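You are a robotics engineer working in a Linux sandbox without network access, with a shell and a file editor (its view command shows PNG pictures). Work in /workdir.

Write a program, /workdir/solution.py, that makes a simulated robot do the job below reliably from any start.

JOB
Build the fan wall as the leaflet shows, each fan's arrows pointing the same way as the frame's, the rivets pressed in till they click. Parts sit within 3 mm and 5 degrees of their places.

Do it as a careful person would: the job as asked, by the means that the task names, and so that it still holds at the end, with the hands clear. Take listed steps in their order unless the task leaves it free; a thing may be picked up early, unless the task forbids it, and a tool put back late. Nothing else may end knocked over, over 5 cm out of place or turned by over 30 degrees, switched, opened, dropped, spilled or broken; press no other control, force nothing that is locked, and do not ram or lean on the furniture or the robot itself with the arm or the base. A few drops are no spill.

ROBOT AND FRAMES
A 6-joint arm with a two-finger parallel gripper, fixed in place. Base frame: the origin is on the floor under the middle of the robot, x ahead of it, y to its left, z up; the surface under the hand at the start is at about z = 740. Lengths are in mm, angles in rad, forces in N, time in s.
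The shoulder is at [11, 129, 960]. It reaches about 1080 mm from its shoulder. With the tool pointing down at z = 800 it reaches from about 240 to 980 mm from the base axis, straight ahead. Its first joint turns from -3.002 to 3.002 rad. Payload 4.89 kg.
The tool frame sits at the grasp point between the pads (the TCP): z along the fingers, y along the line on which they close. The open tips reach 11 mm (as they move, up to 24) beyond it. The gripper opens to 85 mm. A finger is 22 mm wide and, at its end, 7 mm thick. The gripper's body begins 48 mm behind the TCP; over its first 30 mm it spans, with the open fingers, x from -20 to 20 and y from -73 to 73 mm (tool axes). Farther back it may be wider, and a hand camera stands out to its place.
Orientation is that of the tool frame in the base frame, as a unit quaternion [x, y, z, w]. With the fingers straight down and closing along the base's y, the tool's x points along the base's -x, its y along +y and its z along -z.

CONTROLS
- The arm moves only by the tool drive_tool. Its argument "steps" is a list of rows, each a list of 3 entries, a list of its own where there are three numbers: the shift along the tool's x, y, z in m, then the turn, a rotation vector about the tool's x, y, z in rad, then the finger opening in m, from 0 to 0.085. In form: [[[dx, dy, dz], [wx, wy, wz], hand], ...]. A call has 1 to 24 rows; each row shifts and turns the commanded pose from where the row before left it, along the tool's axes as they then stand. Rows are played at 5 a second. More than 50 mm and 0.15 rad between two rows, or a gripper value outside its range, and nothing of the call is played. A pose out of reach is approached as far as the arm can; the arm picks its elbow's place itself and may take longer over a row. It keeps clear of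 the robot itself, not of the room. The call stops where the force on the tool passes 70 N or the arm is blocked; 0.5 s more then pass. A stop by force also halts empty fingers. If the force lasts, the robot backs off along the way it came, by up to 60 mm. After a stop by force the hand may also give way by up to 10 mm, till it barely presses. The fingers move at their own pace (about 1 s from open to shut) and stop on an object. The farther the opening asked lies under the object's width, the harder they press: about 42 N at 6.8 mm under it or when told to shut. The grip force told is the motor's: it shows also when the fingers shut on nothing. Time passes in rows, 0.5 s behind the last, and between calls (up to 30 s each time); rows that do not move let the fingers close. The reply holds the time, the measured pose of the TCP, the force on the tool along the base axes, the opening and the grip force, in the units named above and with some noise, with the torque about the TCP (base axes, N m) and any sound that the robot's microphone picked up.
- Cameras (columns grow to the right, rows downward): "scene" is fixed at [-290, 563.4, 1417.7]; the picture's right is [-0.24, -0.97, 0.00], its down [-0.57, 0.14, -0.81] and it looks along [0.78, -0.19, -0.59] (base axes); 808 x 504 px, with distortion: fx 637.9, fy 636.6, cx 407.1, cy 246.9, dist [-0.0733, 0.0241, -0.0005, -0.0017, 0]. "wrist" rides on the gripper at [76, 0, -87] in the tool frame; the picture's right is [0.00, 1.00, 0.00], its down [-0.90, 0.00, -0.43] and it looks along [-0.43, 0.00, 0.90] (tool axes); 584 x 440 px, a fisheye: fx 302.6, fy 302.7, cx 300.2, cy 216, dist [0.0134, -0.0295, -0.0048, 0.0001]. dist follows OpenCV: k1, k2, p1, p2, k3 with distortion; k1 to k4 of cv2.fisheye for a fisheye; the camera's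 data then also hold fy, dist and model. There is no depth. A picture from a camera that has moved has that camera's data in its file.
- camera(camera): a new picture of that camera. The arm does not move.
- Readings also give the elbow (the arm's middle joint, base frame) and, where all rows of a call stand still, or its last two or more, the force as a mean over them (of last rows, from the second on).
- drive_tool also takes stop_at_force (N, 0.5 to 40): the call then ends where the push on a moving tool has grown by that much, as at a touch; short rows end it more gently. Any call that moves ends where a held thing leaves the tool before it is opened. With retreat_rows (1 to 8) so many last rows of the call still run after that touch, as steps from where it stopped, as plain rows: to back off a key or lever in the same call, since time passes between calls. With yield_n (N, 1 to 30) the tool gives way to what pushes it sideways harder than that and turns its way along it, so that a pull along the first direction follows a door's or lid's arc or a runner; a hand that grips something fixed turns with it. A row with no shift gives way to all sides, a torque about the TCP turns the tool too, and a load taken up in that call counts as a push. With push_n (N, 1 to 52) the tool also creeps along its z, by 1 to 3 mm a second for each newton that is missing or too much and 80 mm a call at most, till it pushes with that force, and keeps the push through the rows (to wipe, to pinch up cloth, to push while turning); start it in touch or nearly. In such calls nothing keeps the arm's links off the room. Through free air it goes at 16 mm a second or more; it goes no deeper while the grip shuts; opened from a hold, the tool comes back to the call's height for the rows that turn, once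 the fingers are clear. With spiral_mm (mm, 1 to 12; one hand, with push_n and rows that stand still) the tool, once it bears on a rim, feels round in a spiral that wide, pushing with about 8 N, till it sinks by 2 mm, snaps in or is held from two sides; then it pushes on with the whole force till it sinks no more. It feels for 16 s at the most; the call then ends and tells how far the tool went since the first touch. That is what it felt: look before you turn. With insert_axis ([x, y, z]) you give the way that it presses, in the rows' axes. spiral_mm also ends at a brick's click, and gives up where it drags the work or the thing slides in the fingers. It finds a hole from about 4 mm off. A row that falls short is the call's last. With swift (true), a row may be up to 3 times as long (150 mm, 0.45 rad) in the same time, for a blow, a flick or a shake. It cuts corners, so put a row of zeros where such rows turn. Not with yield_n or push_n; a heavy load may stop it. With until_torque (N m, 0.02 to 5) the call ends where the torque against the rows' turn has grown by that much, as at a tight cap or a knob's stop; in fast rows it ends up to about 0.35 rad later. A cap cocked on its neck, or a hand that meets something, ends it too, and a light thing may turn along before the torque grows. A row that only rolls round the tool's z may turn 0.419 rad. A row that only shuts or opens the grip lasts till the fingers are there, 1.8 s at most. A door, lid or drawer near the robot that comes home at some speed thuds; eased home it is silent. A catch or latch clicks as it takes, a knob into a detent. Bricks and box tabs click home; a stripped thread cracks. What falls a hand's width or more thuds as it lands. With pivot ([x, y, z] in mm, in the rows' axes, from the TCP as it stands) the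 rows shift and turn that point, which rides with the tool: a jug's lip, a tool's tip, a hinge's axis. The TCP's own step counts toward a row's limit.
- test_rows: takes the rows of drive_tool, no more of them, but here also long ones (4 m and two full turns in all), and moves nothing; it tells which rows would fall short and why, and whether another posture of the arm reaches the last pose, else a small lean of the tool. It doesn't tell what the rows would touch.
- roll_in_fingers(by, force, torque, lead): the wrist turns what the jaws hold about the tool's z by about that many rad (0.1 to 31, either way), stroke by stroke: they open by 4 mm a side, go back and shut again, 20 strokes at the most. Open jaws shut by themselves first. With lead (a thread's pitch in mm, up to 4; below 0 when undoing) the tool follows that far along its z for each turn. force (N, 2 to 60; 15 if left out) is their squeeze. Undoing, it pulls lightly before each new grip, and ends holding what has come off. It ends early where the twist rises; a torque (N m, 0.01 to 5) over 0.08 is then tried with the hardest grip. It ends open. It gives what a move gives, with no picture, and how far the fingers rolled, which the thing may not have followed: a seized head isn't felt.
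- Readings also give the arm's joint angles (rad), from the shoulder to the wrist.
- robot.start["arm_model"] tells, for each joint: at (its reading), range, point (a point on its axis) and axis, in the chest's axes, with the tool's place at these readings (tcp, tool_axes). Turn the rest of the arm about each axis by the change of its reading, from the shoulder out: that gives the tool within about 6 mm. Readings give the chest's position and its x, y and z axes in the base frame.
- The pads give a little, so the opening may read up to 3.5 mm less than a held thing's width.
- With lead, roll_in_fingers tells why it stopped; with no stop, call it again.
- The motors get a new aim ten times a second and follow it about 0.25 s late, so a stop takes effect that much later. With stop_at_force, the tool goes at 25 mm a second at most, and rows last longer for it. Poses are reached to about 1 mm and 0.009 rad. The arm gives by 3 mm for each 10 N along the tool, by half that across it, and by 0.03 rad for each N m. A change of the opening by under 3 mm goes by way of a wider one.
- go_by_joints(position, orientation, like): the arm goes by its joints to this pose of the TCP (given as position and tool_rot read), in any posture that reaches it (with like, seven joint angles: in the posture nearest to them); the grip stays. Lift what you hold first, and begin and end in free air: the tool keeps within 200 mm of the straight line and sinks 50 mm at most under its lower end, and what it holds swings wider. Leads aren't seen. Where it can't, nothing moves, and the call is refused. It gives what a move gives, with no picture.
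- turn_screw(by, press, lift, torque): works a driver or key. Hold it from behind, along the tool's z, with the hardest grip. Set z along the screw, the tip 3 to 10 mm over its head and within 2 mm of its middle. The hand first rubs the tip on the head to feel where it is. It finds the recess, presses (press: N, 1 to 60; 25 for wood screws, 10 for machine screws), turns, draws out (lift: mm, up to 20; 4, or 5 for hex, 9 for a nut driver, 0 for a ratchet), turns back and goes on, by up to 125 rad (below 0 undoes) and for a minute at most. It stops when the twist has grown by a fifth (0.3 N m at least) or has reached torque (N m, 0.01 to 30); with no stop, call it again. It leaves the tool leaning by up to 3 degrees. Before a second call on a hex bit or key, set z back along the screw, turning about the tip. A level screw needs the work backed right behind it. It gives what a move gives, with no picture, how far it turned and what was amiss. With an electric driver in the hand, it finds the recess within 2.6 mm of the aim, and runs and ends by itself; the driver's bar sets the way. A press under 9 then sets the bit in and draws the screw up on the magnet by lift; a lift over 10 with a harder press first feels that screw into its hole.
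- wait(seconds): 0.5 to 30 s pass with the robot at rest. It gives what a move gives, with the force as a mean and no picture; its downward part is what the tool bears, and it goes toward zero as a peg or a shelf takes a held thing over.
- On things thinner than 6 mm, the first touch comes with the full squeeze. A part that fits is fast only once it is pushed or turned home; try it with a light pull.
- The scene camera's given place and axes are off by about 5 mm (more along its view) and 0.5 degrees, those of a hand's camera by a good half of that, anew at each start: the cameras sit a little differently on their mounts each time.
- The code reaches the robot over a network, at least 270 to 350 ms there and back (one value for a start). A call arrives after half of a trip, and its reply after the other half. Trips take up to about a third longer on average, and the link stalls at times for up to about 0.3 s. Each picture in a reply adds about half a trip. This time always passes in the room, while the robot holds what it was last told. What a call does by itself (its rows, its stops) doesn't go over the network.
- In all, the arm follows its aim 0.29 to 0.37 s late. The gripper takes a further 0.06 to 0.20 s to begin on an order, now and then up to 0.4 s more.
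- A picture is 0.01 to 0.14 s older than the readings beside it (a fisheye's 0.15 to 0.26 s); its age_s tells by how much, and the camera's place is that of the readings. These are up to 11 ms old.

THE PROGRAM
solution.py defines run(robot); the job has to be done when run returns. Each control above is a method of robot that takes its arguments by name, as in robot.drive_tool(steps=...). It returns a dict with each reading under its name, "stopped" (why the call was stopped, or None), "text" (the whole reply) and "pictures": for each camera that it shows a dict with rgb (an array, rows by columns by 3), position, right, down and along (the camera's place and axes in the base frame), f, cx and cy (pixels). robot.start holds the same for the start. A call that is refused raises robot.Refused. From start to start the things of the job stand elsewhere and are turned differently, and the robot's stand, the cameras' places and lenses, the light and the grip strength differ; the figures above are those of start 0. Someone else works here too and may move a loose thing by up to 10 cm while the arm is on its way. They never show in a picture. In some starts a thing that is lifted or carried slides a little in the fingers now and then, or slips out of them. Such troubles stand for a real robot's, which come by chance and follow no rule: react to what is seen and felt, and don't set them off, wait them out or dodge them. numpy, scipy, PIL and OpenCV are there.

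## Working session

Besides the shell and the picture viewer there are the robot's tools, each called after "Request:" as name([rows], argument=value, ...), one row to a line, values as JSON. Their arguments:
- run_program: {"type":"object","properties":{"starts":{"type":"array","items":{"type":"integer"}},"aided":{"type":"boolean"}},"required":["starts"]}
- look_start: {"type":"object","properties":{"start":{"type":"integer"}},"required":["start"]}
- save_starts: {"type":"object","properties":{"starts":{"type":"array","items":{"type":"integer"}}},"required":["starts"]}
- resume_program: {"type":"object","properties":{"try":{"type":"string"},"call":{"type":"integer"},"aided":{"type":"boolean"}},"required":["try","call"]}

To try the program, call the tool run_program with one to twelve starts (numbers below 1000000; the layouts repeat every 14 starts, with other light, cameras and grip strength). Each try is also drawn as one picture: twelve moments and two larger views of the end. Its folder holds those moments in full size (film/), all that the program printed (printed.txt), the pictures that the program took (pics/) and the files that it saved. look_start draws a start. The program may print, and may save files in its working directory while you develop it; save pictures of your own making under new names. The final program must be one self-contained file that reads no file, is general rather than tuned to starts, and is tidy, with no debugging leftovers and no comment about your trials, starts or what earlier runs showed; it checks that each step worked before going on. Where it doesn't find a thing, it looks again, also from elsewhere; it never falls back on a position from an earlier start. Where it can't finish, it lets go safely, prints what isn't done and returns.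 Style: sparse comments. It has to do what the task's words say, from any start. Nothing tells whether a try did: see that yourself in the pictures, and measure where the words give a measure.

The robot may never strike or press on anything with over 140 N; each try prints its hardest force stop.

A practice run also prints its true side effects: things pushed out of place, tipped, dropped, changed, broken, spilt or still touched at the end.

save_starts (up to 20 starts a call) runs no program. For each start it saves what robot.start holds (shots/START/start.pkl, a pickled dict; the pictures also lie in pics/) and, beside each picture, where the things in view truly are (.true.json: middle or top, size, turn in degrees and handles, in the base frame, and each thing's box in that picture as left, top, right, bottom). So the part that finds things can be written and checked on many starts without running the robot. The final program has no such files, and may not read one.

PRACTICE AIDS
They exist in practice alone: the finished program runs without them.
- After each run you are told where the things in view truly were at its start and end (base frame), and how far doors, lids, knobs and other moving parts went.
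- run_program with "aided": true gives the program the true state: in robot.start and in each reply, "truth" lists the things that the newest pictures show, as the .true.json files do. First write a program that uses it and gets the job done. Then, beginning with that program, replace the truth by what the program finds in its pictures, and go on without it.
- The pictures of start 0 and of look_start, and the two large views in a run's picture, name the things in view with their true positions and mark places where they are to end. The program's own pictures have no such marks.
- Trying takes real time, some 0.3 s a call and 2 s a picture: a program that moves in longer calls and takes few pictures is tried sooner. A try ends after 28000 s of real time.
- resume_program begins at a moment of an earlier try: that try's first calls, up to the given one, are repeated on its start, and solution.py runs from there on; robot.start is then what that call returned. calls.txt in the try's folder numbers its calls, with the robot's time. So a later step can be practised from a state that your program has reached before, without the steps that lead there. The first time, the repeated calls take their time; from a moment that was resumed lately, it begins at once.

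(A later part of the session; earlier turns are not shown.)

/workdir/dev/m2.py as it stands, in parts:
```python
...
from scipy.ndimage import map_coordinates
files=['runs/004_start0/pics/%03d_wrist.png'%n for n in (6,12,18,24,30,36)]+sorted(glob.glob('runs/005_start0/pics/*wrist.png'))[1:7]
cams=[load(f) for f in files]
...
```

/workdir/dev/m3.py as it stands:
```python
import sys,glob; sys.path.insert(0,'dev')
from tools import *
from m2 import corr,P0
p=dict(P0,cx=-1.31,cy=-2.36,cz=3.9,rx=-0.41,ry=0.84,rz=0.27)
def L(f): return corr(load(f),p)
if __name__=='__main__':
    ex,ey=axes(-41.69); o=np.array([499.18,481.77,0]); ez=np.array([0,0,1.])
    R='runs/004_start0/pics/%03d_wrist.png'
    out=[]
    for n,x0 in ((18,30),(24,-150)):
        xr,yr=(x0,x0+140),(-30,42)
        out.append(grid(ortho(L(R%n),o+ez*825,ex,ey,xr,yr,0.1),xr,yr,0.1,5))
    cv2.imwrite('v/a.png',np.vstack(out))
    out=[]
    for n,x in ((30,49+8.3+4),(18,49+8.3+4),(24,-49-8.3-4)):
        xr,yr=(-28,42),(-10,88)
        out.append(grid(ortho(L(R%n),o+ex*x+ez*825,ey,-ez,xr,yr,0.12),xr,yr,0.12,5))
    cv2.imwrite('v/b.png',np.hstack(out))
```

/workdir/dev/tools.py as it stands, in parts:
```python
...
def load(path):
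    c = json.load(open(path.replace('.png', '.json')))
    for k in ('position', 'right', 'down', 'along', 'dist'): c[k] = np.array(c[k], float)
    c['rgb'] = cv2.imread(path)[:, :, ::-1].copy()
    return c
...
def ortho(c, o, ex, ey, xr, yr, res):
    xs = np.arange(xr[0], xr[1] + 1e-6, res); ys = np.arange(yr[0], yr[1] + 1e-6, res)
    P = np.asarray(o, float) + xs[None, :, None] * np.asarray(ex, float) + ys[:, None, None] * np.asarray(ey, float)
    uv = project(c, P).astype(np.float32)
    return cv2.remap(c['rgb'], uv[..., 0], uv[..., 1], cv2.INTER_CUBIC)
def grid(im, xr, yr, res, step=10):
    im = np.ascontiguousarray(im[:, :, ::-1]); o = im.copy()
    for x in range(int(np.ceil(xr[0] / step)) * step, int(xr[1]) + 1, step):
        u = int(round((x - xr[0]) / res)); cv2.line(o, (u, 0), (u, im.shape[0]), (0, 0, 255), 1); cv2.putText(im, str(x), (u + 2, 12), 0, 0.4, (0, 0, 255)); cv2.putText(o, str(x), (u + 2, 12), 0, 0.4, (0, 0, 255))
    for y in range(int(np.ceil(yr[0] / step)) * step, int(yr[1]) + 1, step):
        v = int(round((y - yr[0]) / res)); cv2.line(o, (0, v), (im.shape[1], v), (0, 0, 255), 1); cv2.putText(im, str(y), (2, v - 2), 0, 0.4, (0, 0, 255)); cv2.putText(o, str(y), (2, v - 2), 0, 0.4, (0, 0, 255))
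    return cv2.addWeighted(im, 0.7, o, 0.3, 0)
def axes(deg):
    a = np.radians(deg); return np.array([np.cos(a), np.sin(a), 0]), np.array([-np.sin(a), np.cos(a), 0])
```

View /workdir/v/a.png

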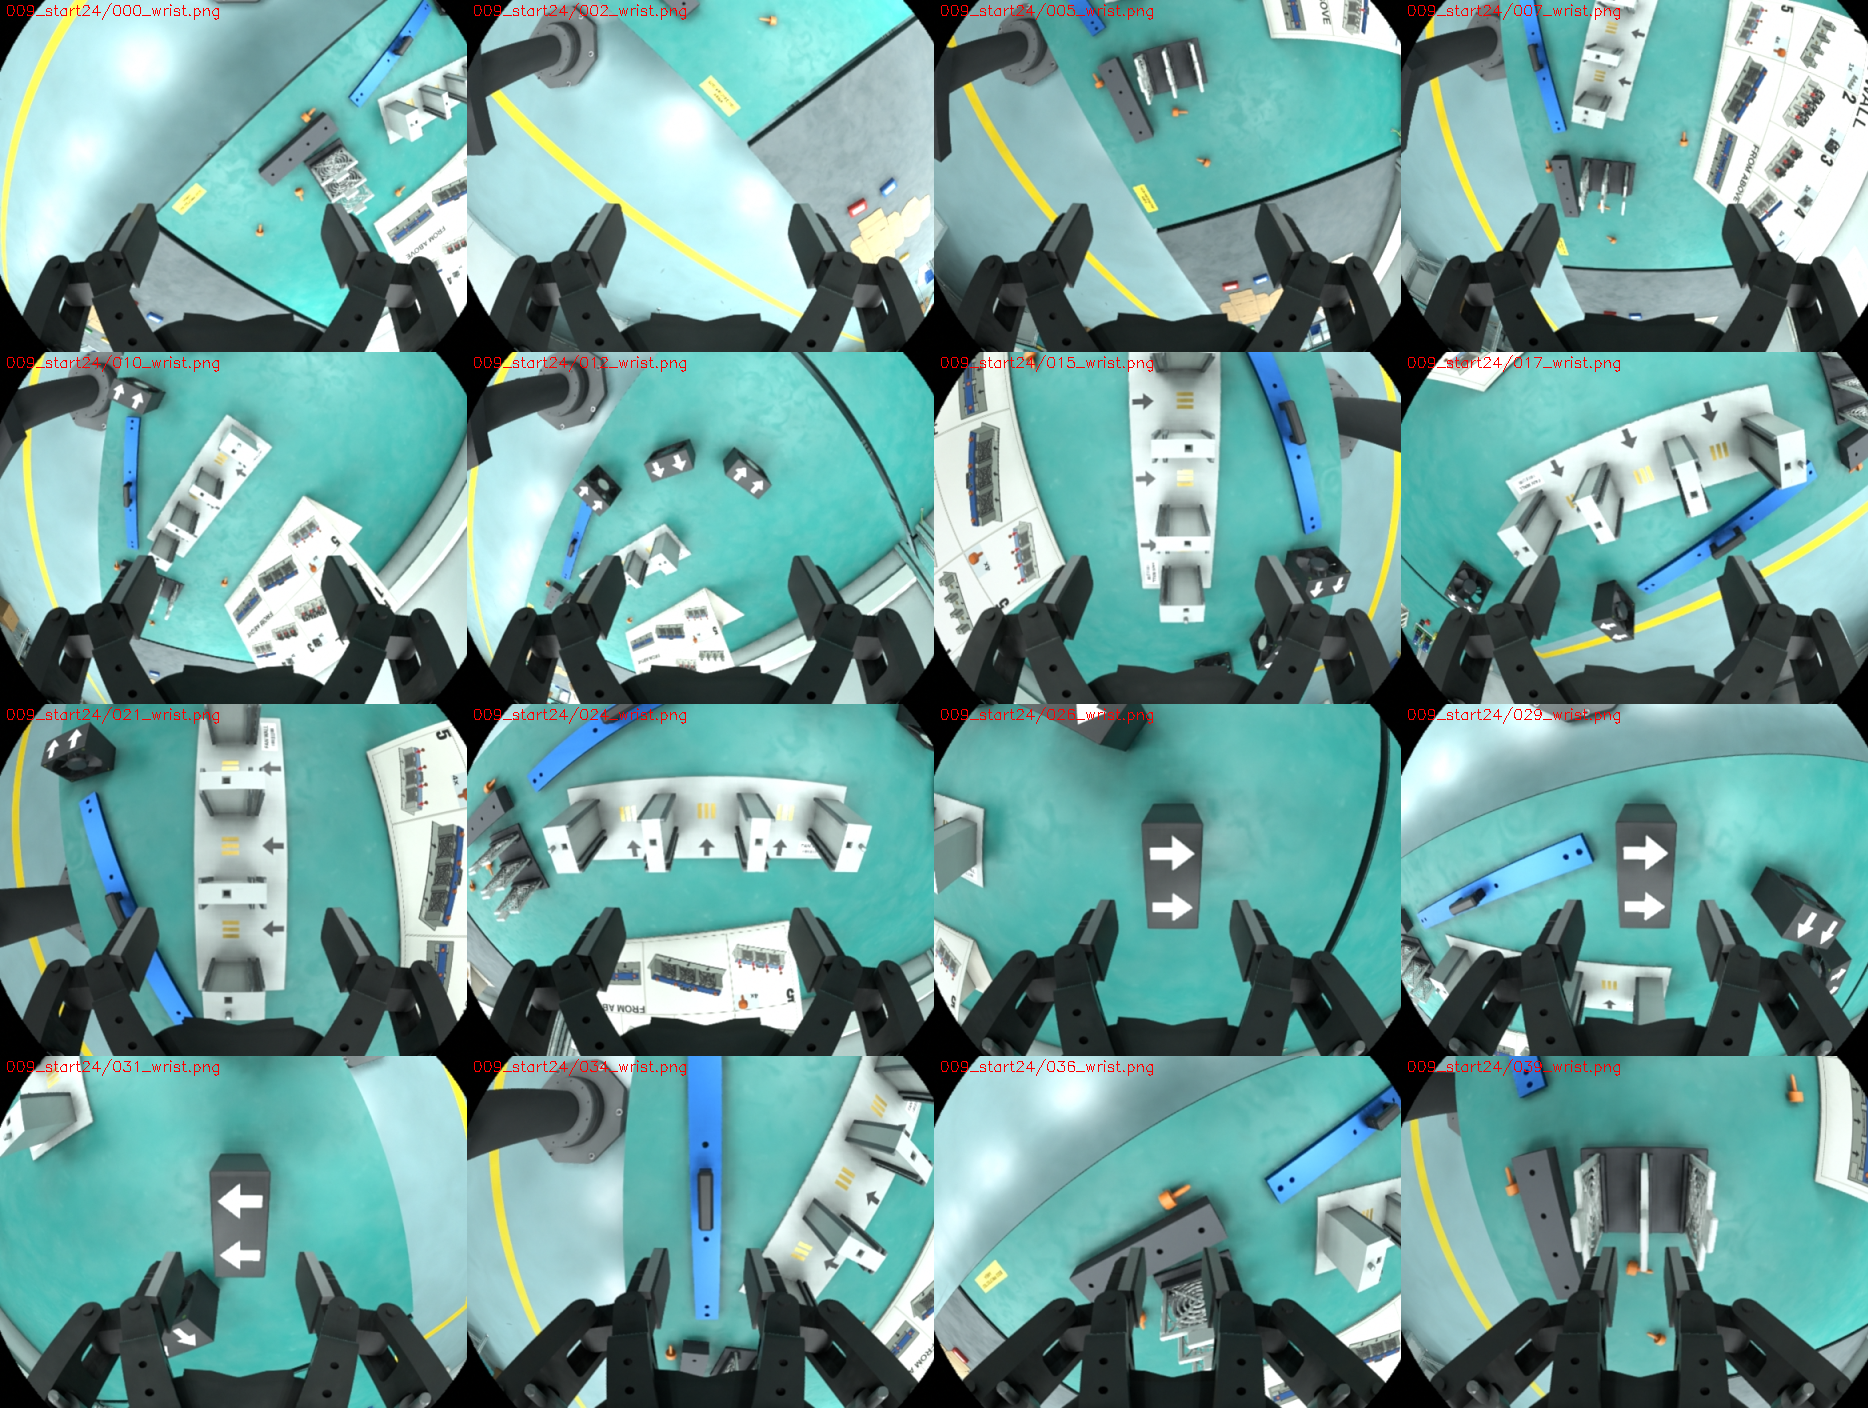

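```bash
cd /workdir; cat > dev/m5.py <<'E'
import sys; sys.path.insert(0,'dev')
from m3 import *
from scipy.spatial.transform import Rotation as Rot
def tool(f,p):
    c=L(f); A=np.array([c['right'],c['down'],c['along']]).T
    a=np.radians(25.5); M=np.array([[0,1,0],[-np.cos(a),0,-np.sin(a)],[-np.sin(a),0,np.cos(a)]]).T
    return c,np.array(p)+[.85,.3,0],A@M.T
out=[]
for f,p in (('runs/008_start0/pics/233_wrist.png',[528.9,254.3,767.1]),('runs/008_start0/pics/223_wrist.png',[497.2,483.8,899.5])):
    c,p,R=tool(f,p); c['rgb']=np.clip(255*(c['rgb']/160.)**.7,0,255).astype(np.uint8)
    xr,yr=(-80,5),(-65,30)
    out.append(grid(ortho(c,p+R[:,0]*11,R[:,1],R[:,2],xr,yr,0.12),xr,yr,0.12,10))
im=cv2.imread('shots/9/pics/000_scene.png')[0:140,450:570]; im=cv2.resize(np.clip(255*(im/200.)**.7,0,255).astype(np.uint8),(int(120*out[0].shape[0]/140),out[0].shape[0]),interpolation=cv2.INTER_CUBIC)
cv2.imwrite('v/a.png',np.hstack(out+[im]))
# leaflet
out=[]
for s,n,(x,y,yaw) in ((24,7,(839,590,-51)),(24,10,(839,590,-51)),(24,12,(839,590,-51))):
    c=load(f'runs/009_start{s}/pics/{n:03d}_wrist.png'); ex,ey=axes(yaw)
    xr,yr=(-260,260),(-160,200)
    out.append(grid(ortho(c,[x,y,742],ex,ey,xr,yr,0.8),xr,yr,0.8,50))
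cv2.imwrite('v/b.png',np.hstack(out))
E
python3 dev/m5.py; python3 -c "
import json
for s in (24,15):
  for t in json.load(open(f'runs/009_start{s}/log.json'))['things']:
    if t['name'] in('leaflet','guard rack'): print(t)
"
```

```text
{'name': 'guard rack', 'centre': [750.0, 224.0, 749.0], 'size': [92.0, 126.0, 19.0], 'yaw': -52.0, 'tilt': 0, 'foot_top_z': [740.0, 759.0]}
{'name': 'leaflet', 'centre': [839.0, 590.0, 873.0], 'size': [420.0, 193.0, 265.0], 'yaw': -51.0, 'tilt': 0, 'foot_top_z': [740.0, 1005.0]}
{'name': 'guard rack', 'centre': [732.0, 523.0, 749.0], 'size': [92.0, 126.0, 19.0], 'yaw': -58.0, 'tilt': 0, 'foot_top_z': [740.0, 759.0]}
{'name': 'leaflet', 'centre': [717.0, 818.0, 873.0], 'size': [420.0, 193.0, 265.0], 'yaw': -47.0, 'tilt': 0, 'foot_top_z': [740.0, 1005.0]}
```

View /workdir/v/a.png

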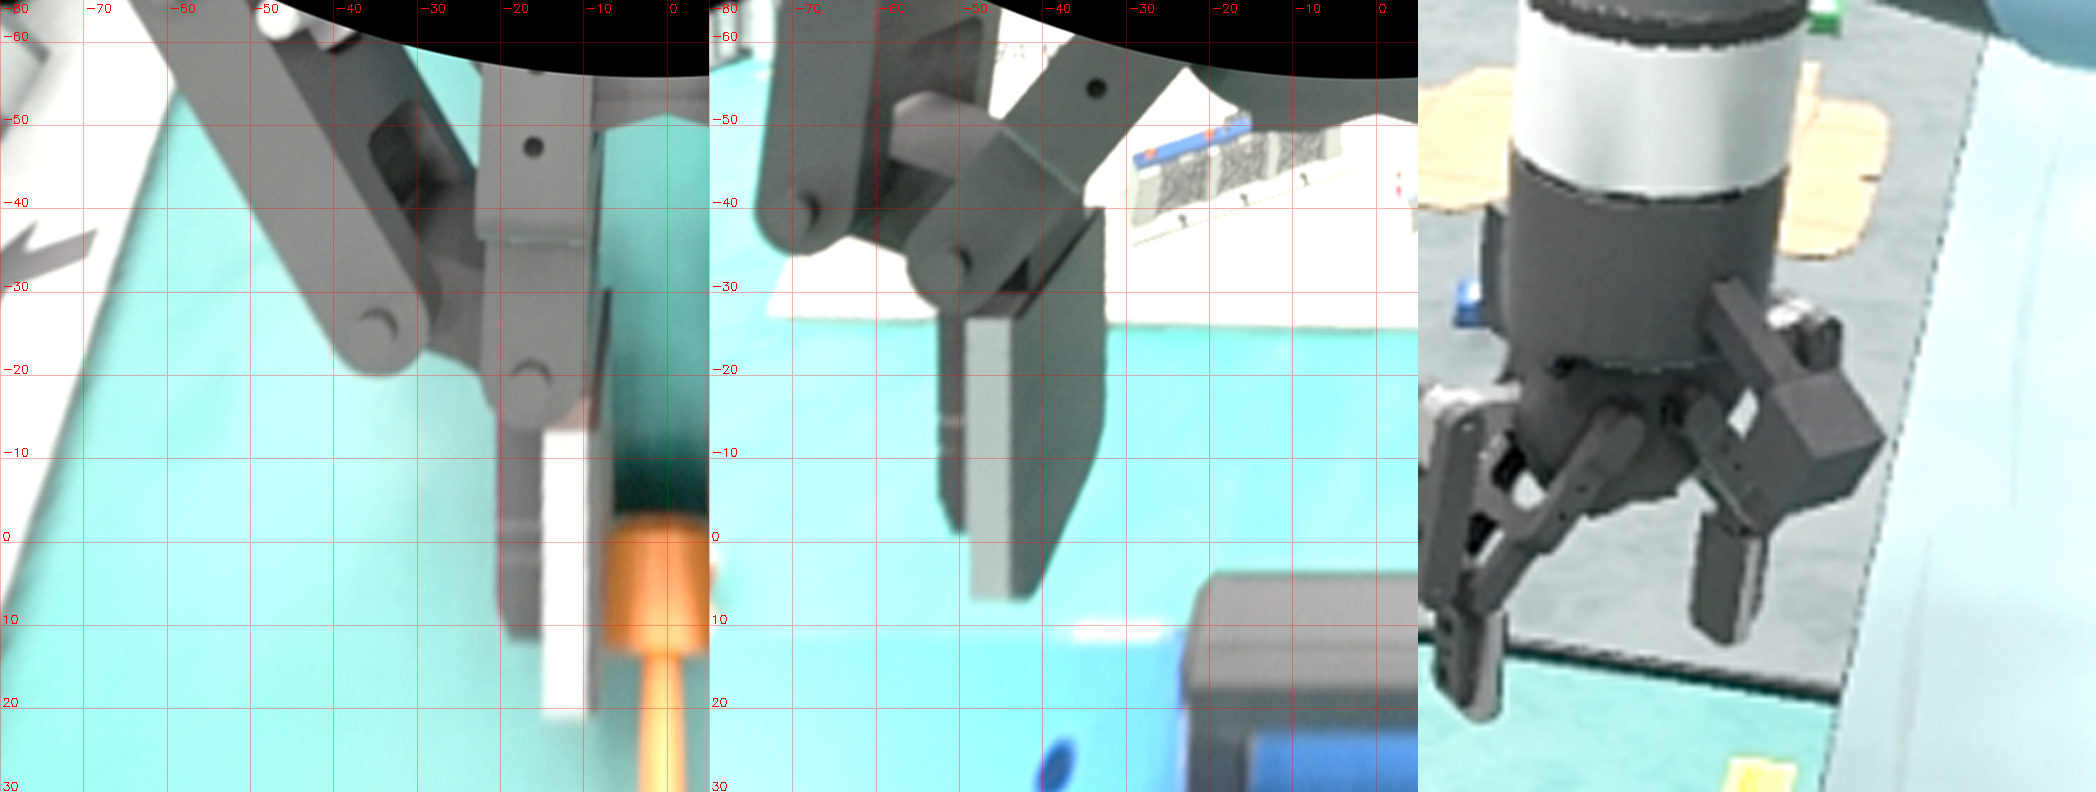

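View /workdir/v/b.png

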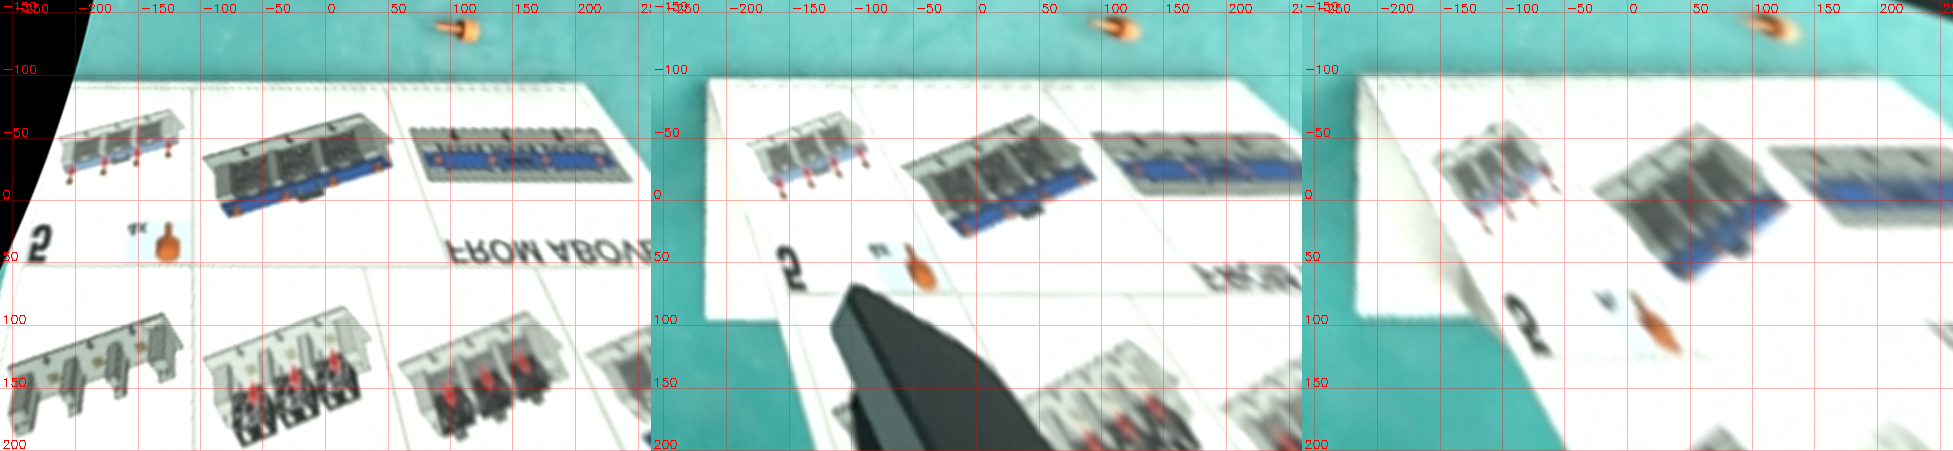

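```bash
cd /workdir; python3 - <<'E'
import cv2,numpy as np
def c(f,x0,y0,x1,y1,s): 
    im=cv2.resize(cv2.imread(f)[y0:y1,x0:x1],None,fx=s,fy=s,interpolation=cv2.INTER_CUBIC); return im
R='runs/007_start0/pics/%03d_wrist.png'
a=[c('runs/004_start0/pics/042_wrist.png',170,60,430,320,2.5),c('runs/004_start0/pics/048_wrist.png',170,60,430,320,2.5),c(R%219,120,20,380,280,2.5)]
b=[c(R%n,251,100,355,360,2.5) for n in (178,180,202,204,151,213)]
b=np.hstack(b); a=np.hstack(a); b=cv2.copyMakeBorder(b,0,0,0,a.shape[1]-b.shape[1],0)
cv2.imwrite('v/a.png',np.vstack([a,b]))
E
```

```text
(no output)
```

View /workdir/v/a.png

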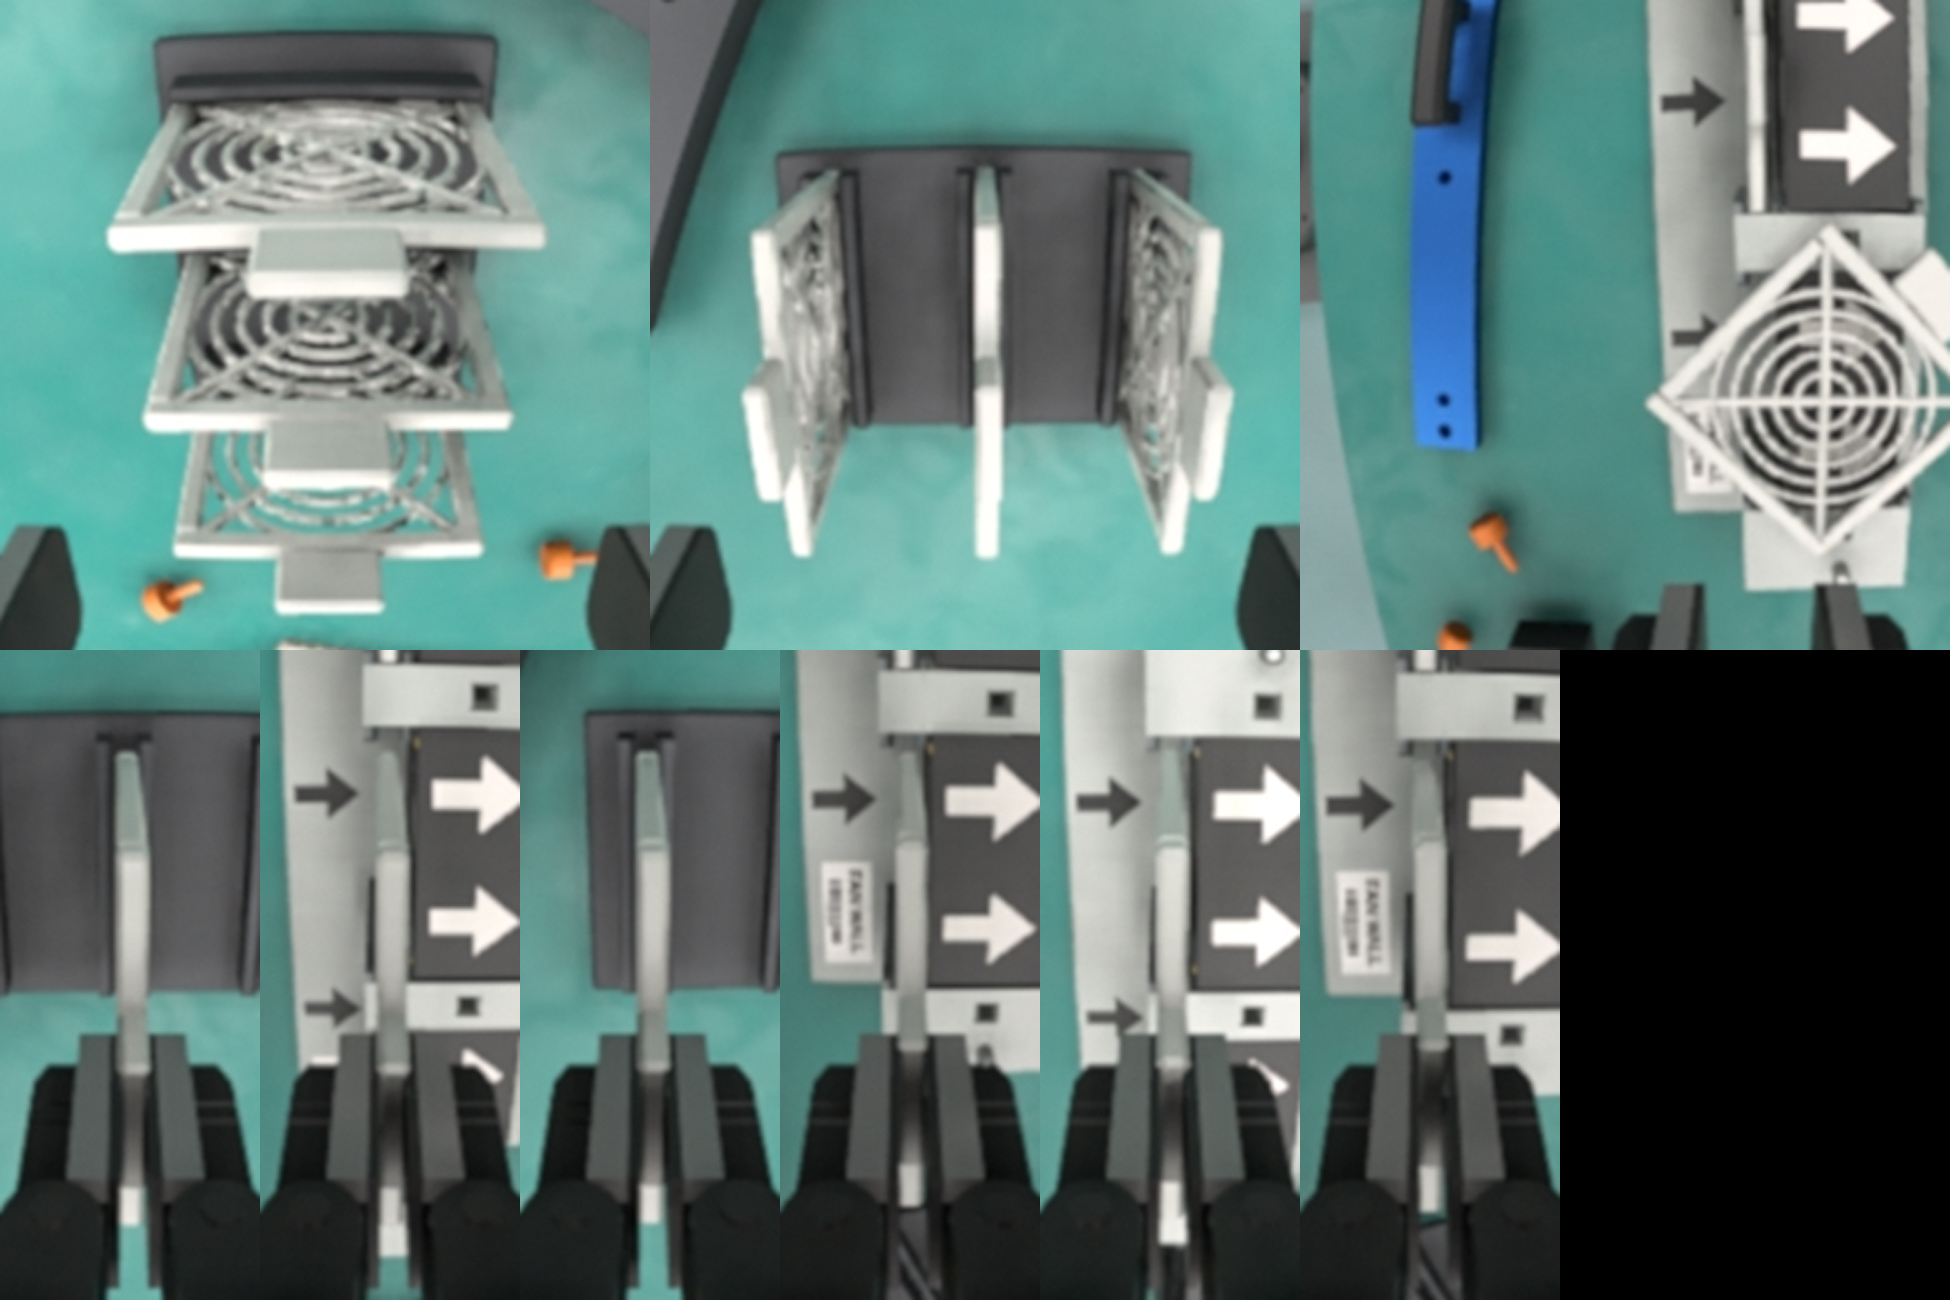

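```bash
cd /workdir; cat > dev/m6.py <<'E'
import sys,glob,json; sys.path.insert(0,'dev')
from tools import *
from scipy.spatial.transform import Rotation as Rot
for d in sorted(glob.glob('runs/009*')):
    try: L=json.load(open(d+'/log.json'))['log']
    except: continue
    F=sorted(glob.glob(d+'/pics/*wrist.png'))[1:]
    A=[];b=[];M=[]
    for l,f in zip(L,F):
        c=json.load(open(f.replace('.png','.json'))); C=np.array([c['right'],c['down'],c['along']]).T
        A.append(np.c_[C,np.eye(3)]); b.append(np.array(c['position'])-l['p']); M.append(np.array(l['R']).T@C)
    A=np.vstack(A); b=np.hstack(b); x=np.linalg.lstsq(A,b,rcond=None)[0]; r=(b-A@x).reshape(-1,3)
    M=Rot.from_matrix(M); m=M.mean()
    print(d[-2:],'mount',(m.as_matrix()@x[:3]).round(1),'bias',x[3:].round(2),'res',r.std(0).round(2),abs(r).max().round(2),'rot',(Rot.from_matrix(np.array([[0,1,0],[-.9026,0,-.4305],[-.4305,0,.9026]]).T).inv()*m).as_rotvec().round(4),((m.inv()*M).as_rotvec().std(0)*1000).round(1),c['f'],c['cx'],c['cy'],c['dist'])
E
python3 dev/m6.py
```

```text
15 mount [ 76.3  -0.1 -86.4] bias [ 0.21 -1.05  0.4 ] res [0.18 0.14 0.2 ] 0.38 rot [0.     0.0001 0.0005] [0.9 1.4 1.6] 302.6 300.2 216.0 [0.0134, -0.0295, -0.0048, 0.0001]
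16 mount [ 76.8   0.  -86.4] bias [ 0.6  -0.03  0.2 ] res [0.17 0.27 0.26] 0.49 rot [ 0.0005  0.0001 -0.0004] [1.9 0.9 1.1] 302.6 300.2 216.0 [0.0134, -0.0295, -0.0048, 0.0001]
17 mount [ 76.2  -0.1 -86.6] bias [-0.29  0.93  0.24] res [0.16 0.23 0.18] 0.6 rot [ 0.0001 -0.      0.0006] [1.  1.  1.1] 302.6 300.2 216.0 [0.0134, -0.0295, -0.0048, 0.0001]
18 mount [ 76.3   0.1 -86.6] bias [-0.56  0.72  0.12] res [0.19 0.23 0.37] 0.84 rot [ 0.0006 -0.0002 -0.0002] [1.  1.2 0.9] 302.6 300.2 216.0 [0.0134, -0.0295, -0.0048, 0.0001]
20 mount [ 76.4   0.  -85.9] bias [0.03 0.84 1.02] res [0.2  0.14 0.13] 0.4 rot [-0.0001  0.0003 -0.0003] [1.2 1.1 0.9] 302.6 300.2 216.0 [0.0134, -0.0295, -0.0048, 0.0001]
21 mount [ 76.3  -0.  -85.5] bias [ 0.85 -0.5   1.15] res [0.16 0.23 0.21] 0.53 rot [-0.0002 -0.0006  0.0015] [1.1 1.1 1. ] 302.6 300.2 216.0 [0.0134, -0.0295, -0.0048, 0.0001]
22 mount [ 76.3   0.  -86.3] bias [0.41 0.72 0.4 ] res [0.17 0.15 0.41] 0.81 rot [ 0.0001 -0.0009  0.0009] [0.9 1.2 0.8] 302.6 300.2 216.0 [0.0134, -0.0295, -0.0048, 0.0001]
24 mount [ 76.4   0.  -86.4] bias [0.12 0.84 0.4 ] res [0.21 0.15 0.17] 0.53 rot [ 0.0003 -0.001   0.0009] [1.  0.9 1. ] 302.6 300.2 216.0 [0.0134, -0.0295, -0.0048, 0.0001]
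26 mount [ 76.3  -0.  -86.2] bias [-0.13 -0.88  0.66] res [0.18 0.21 0.2 ] 0.57 rot [ 0.0005 -0.0004  0.0004] [1.2 0.8 0.9] 302.6 300.2 216.0 [0.0134, -0.0295, -0.0048, 0.0001]
27 mount [ 76.4   0.1 -86.6] bias [-0.51  0.6   0.12] res [0.21 0.3  0.35] 1.04 rot [-0.     -0.0002 -0.0004] [1.7 1.2 1.1] 302.6 300.2 216.0 [0.0134, -0.0295, -0.0048, 0.0001]
```

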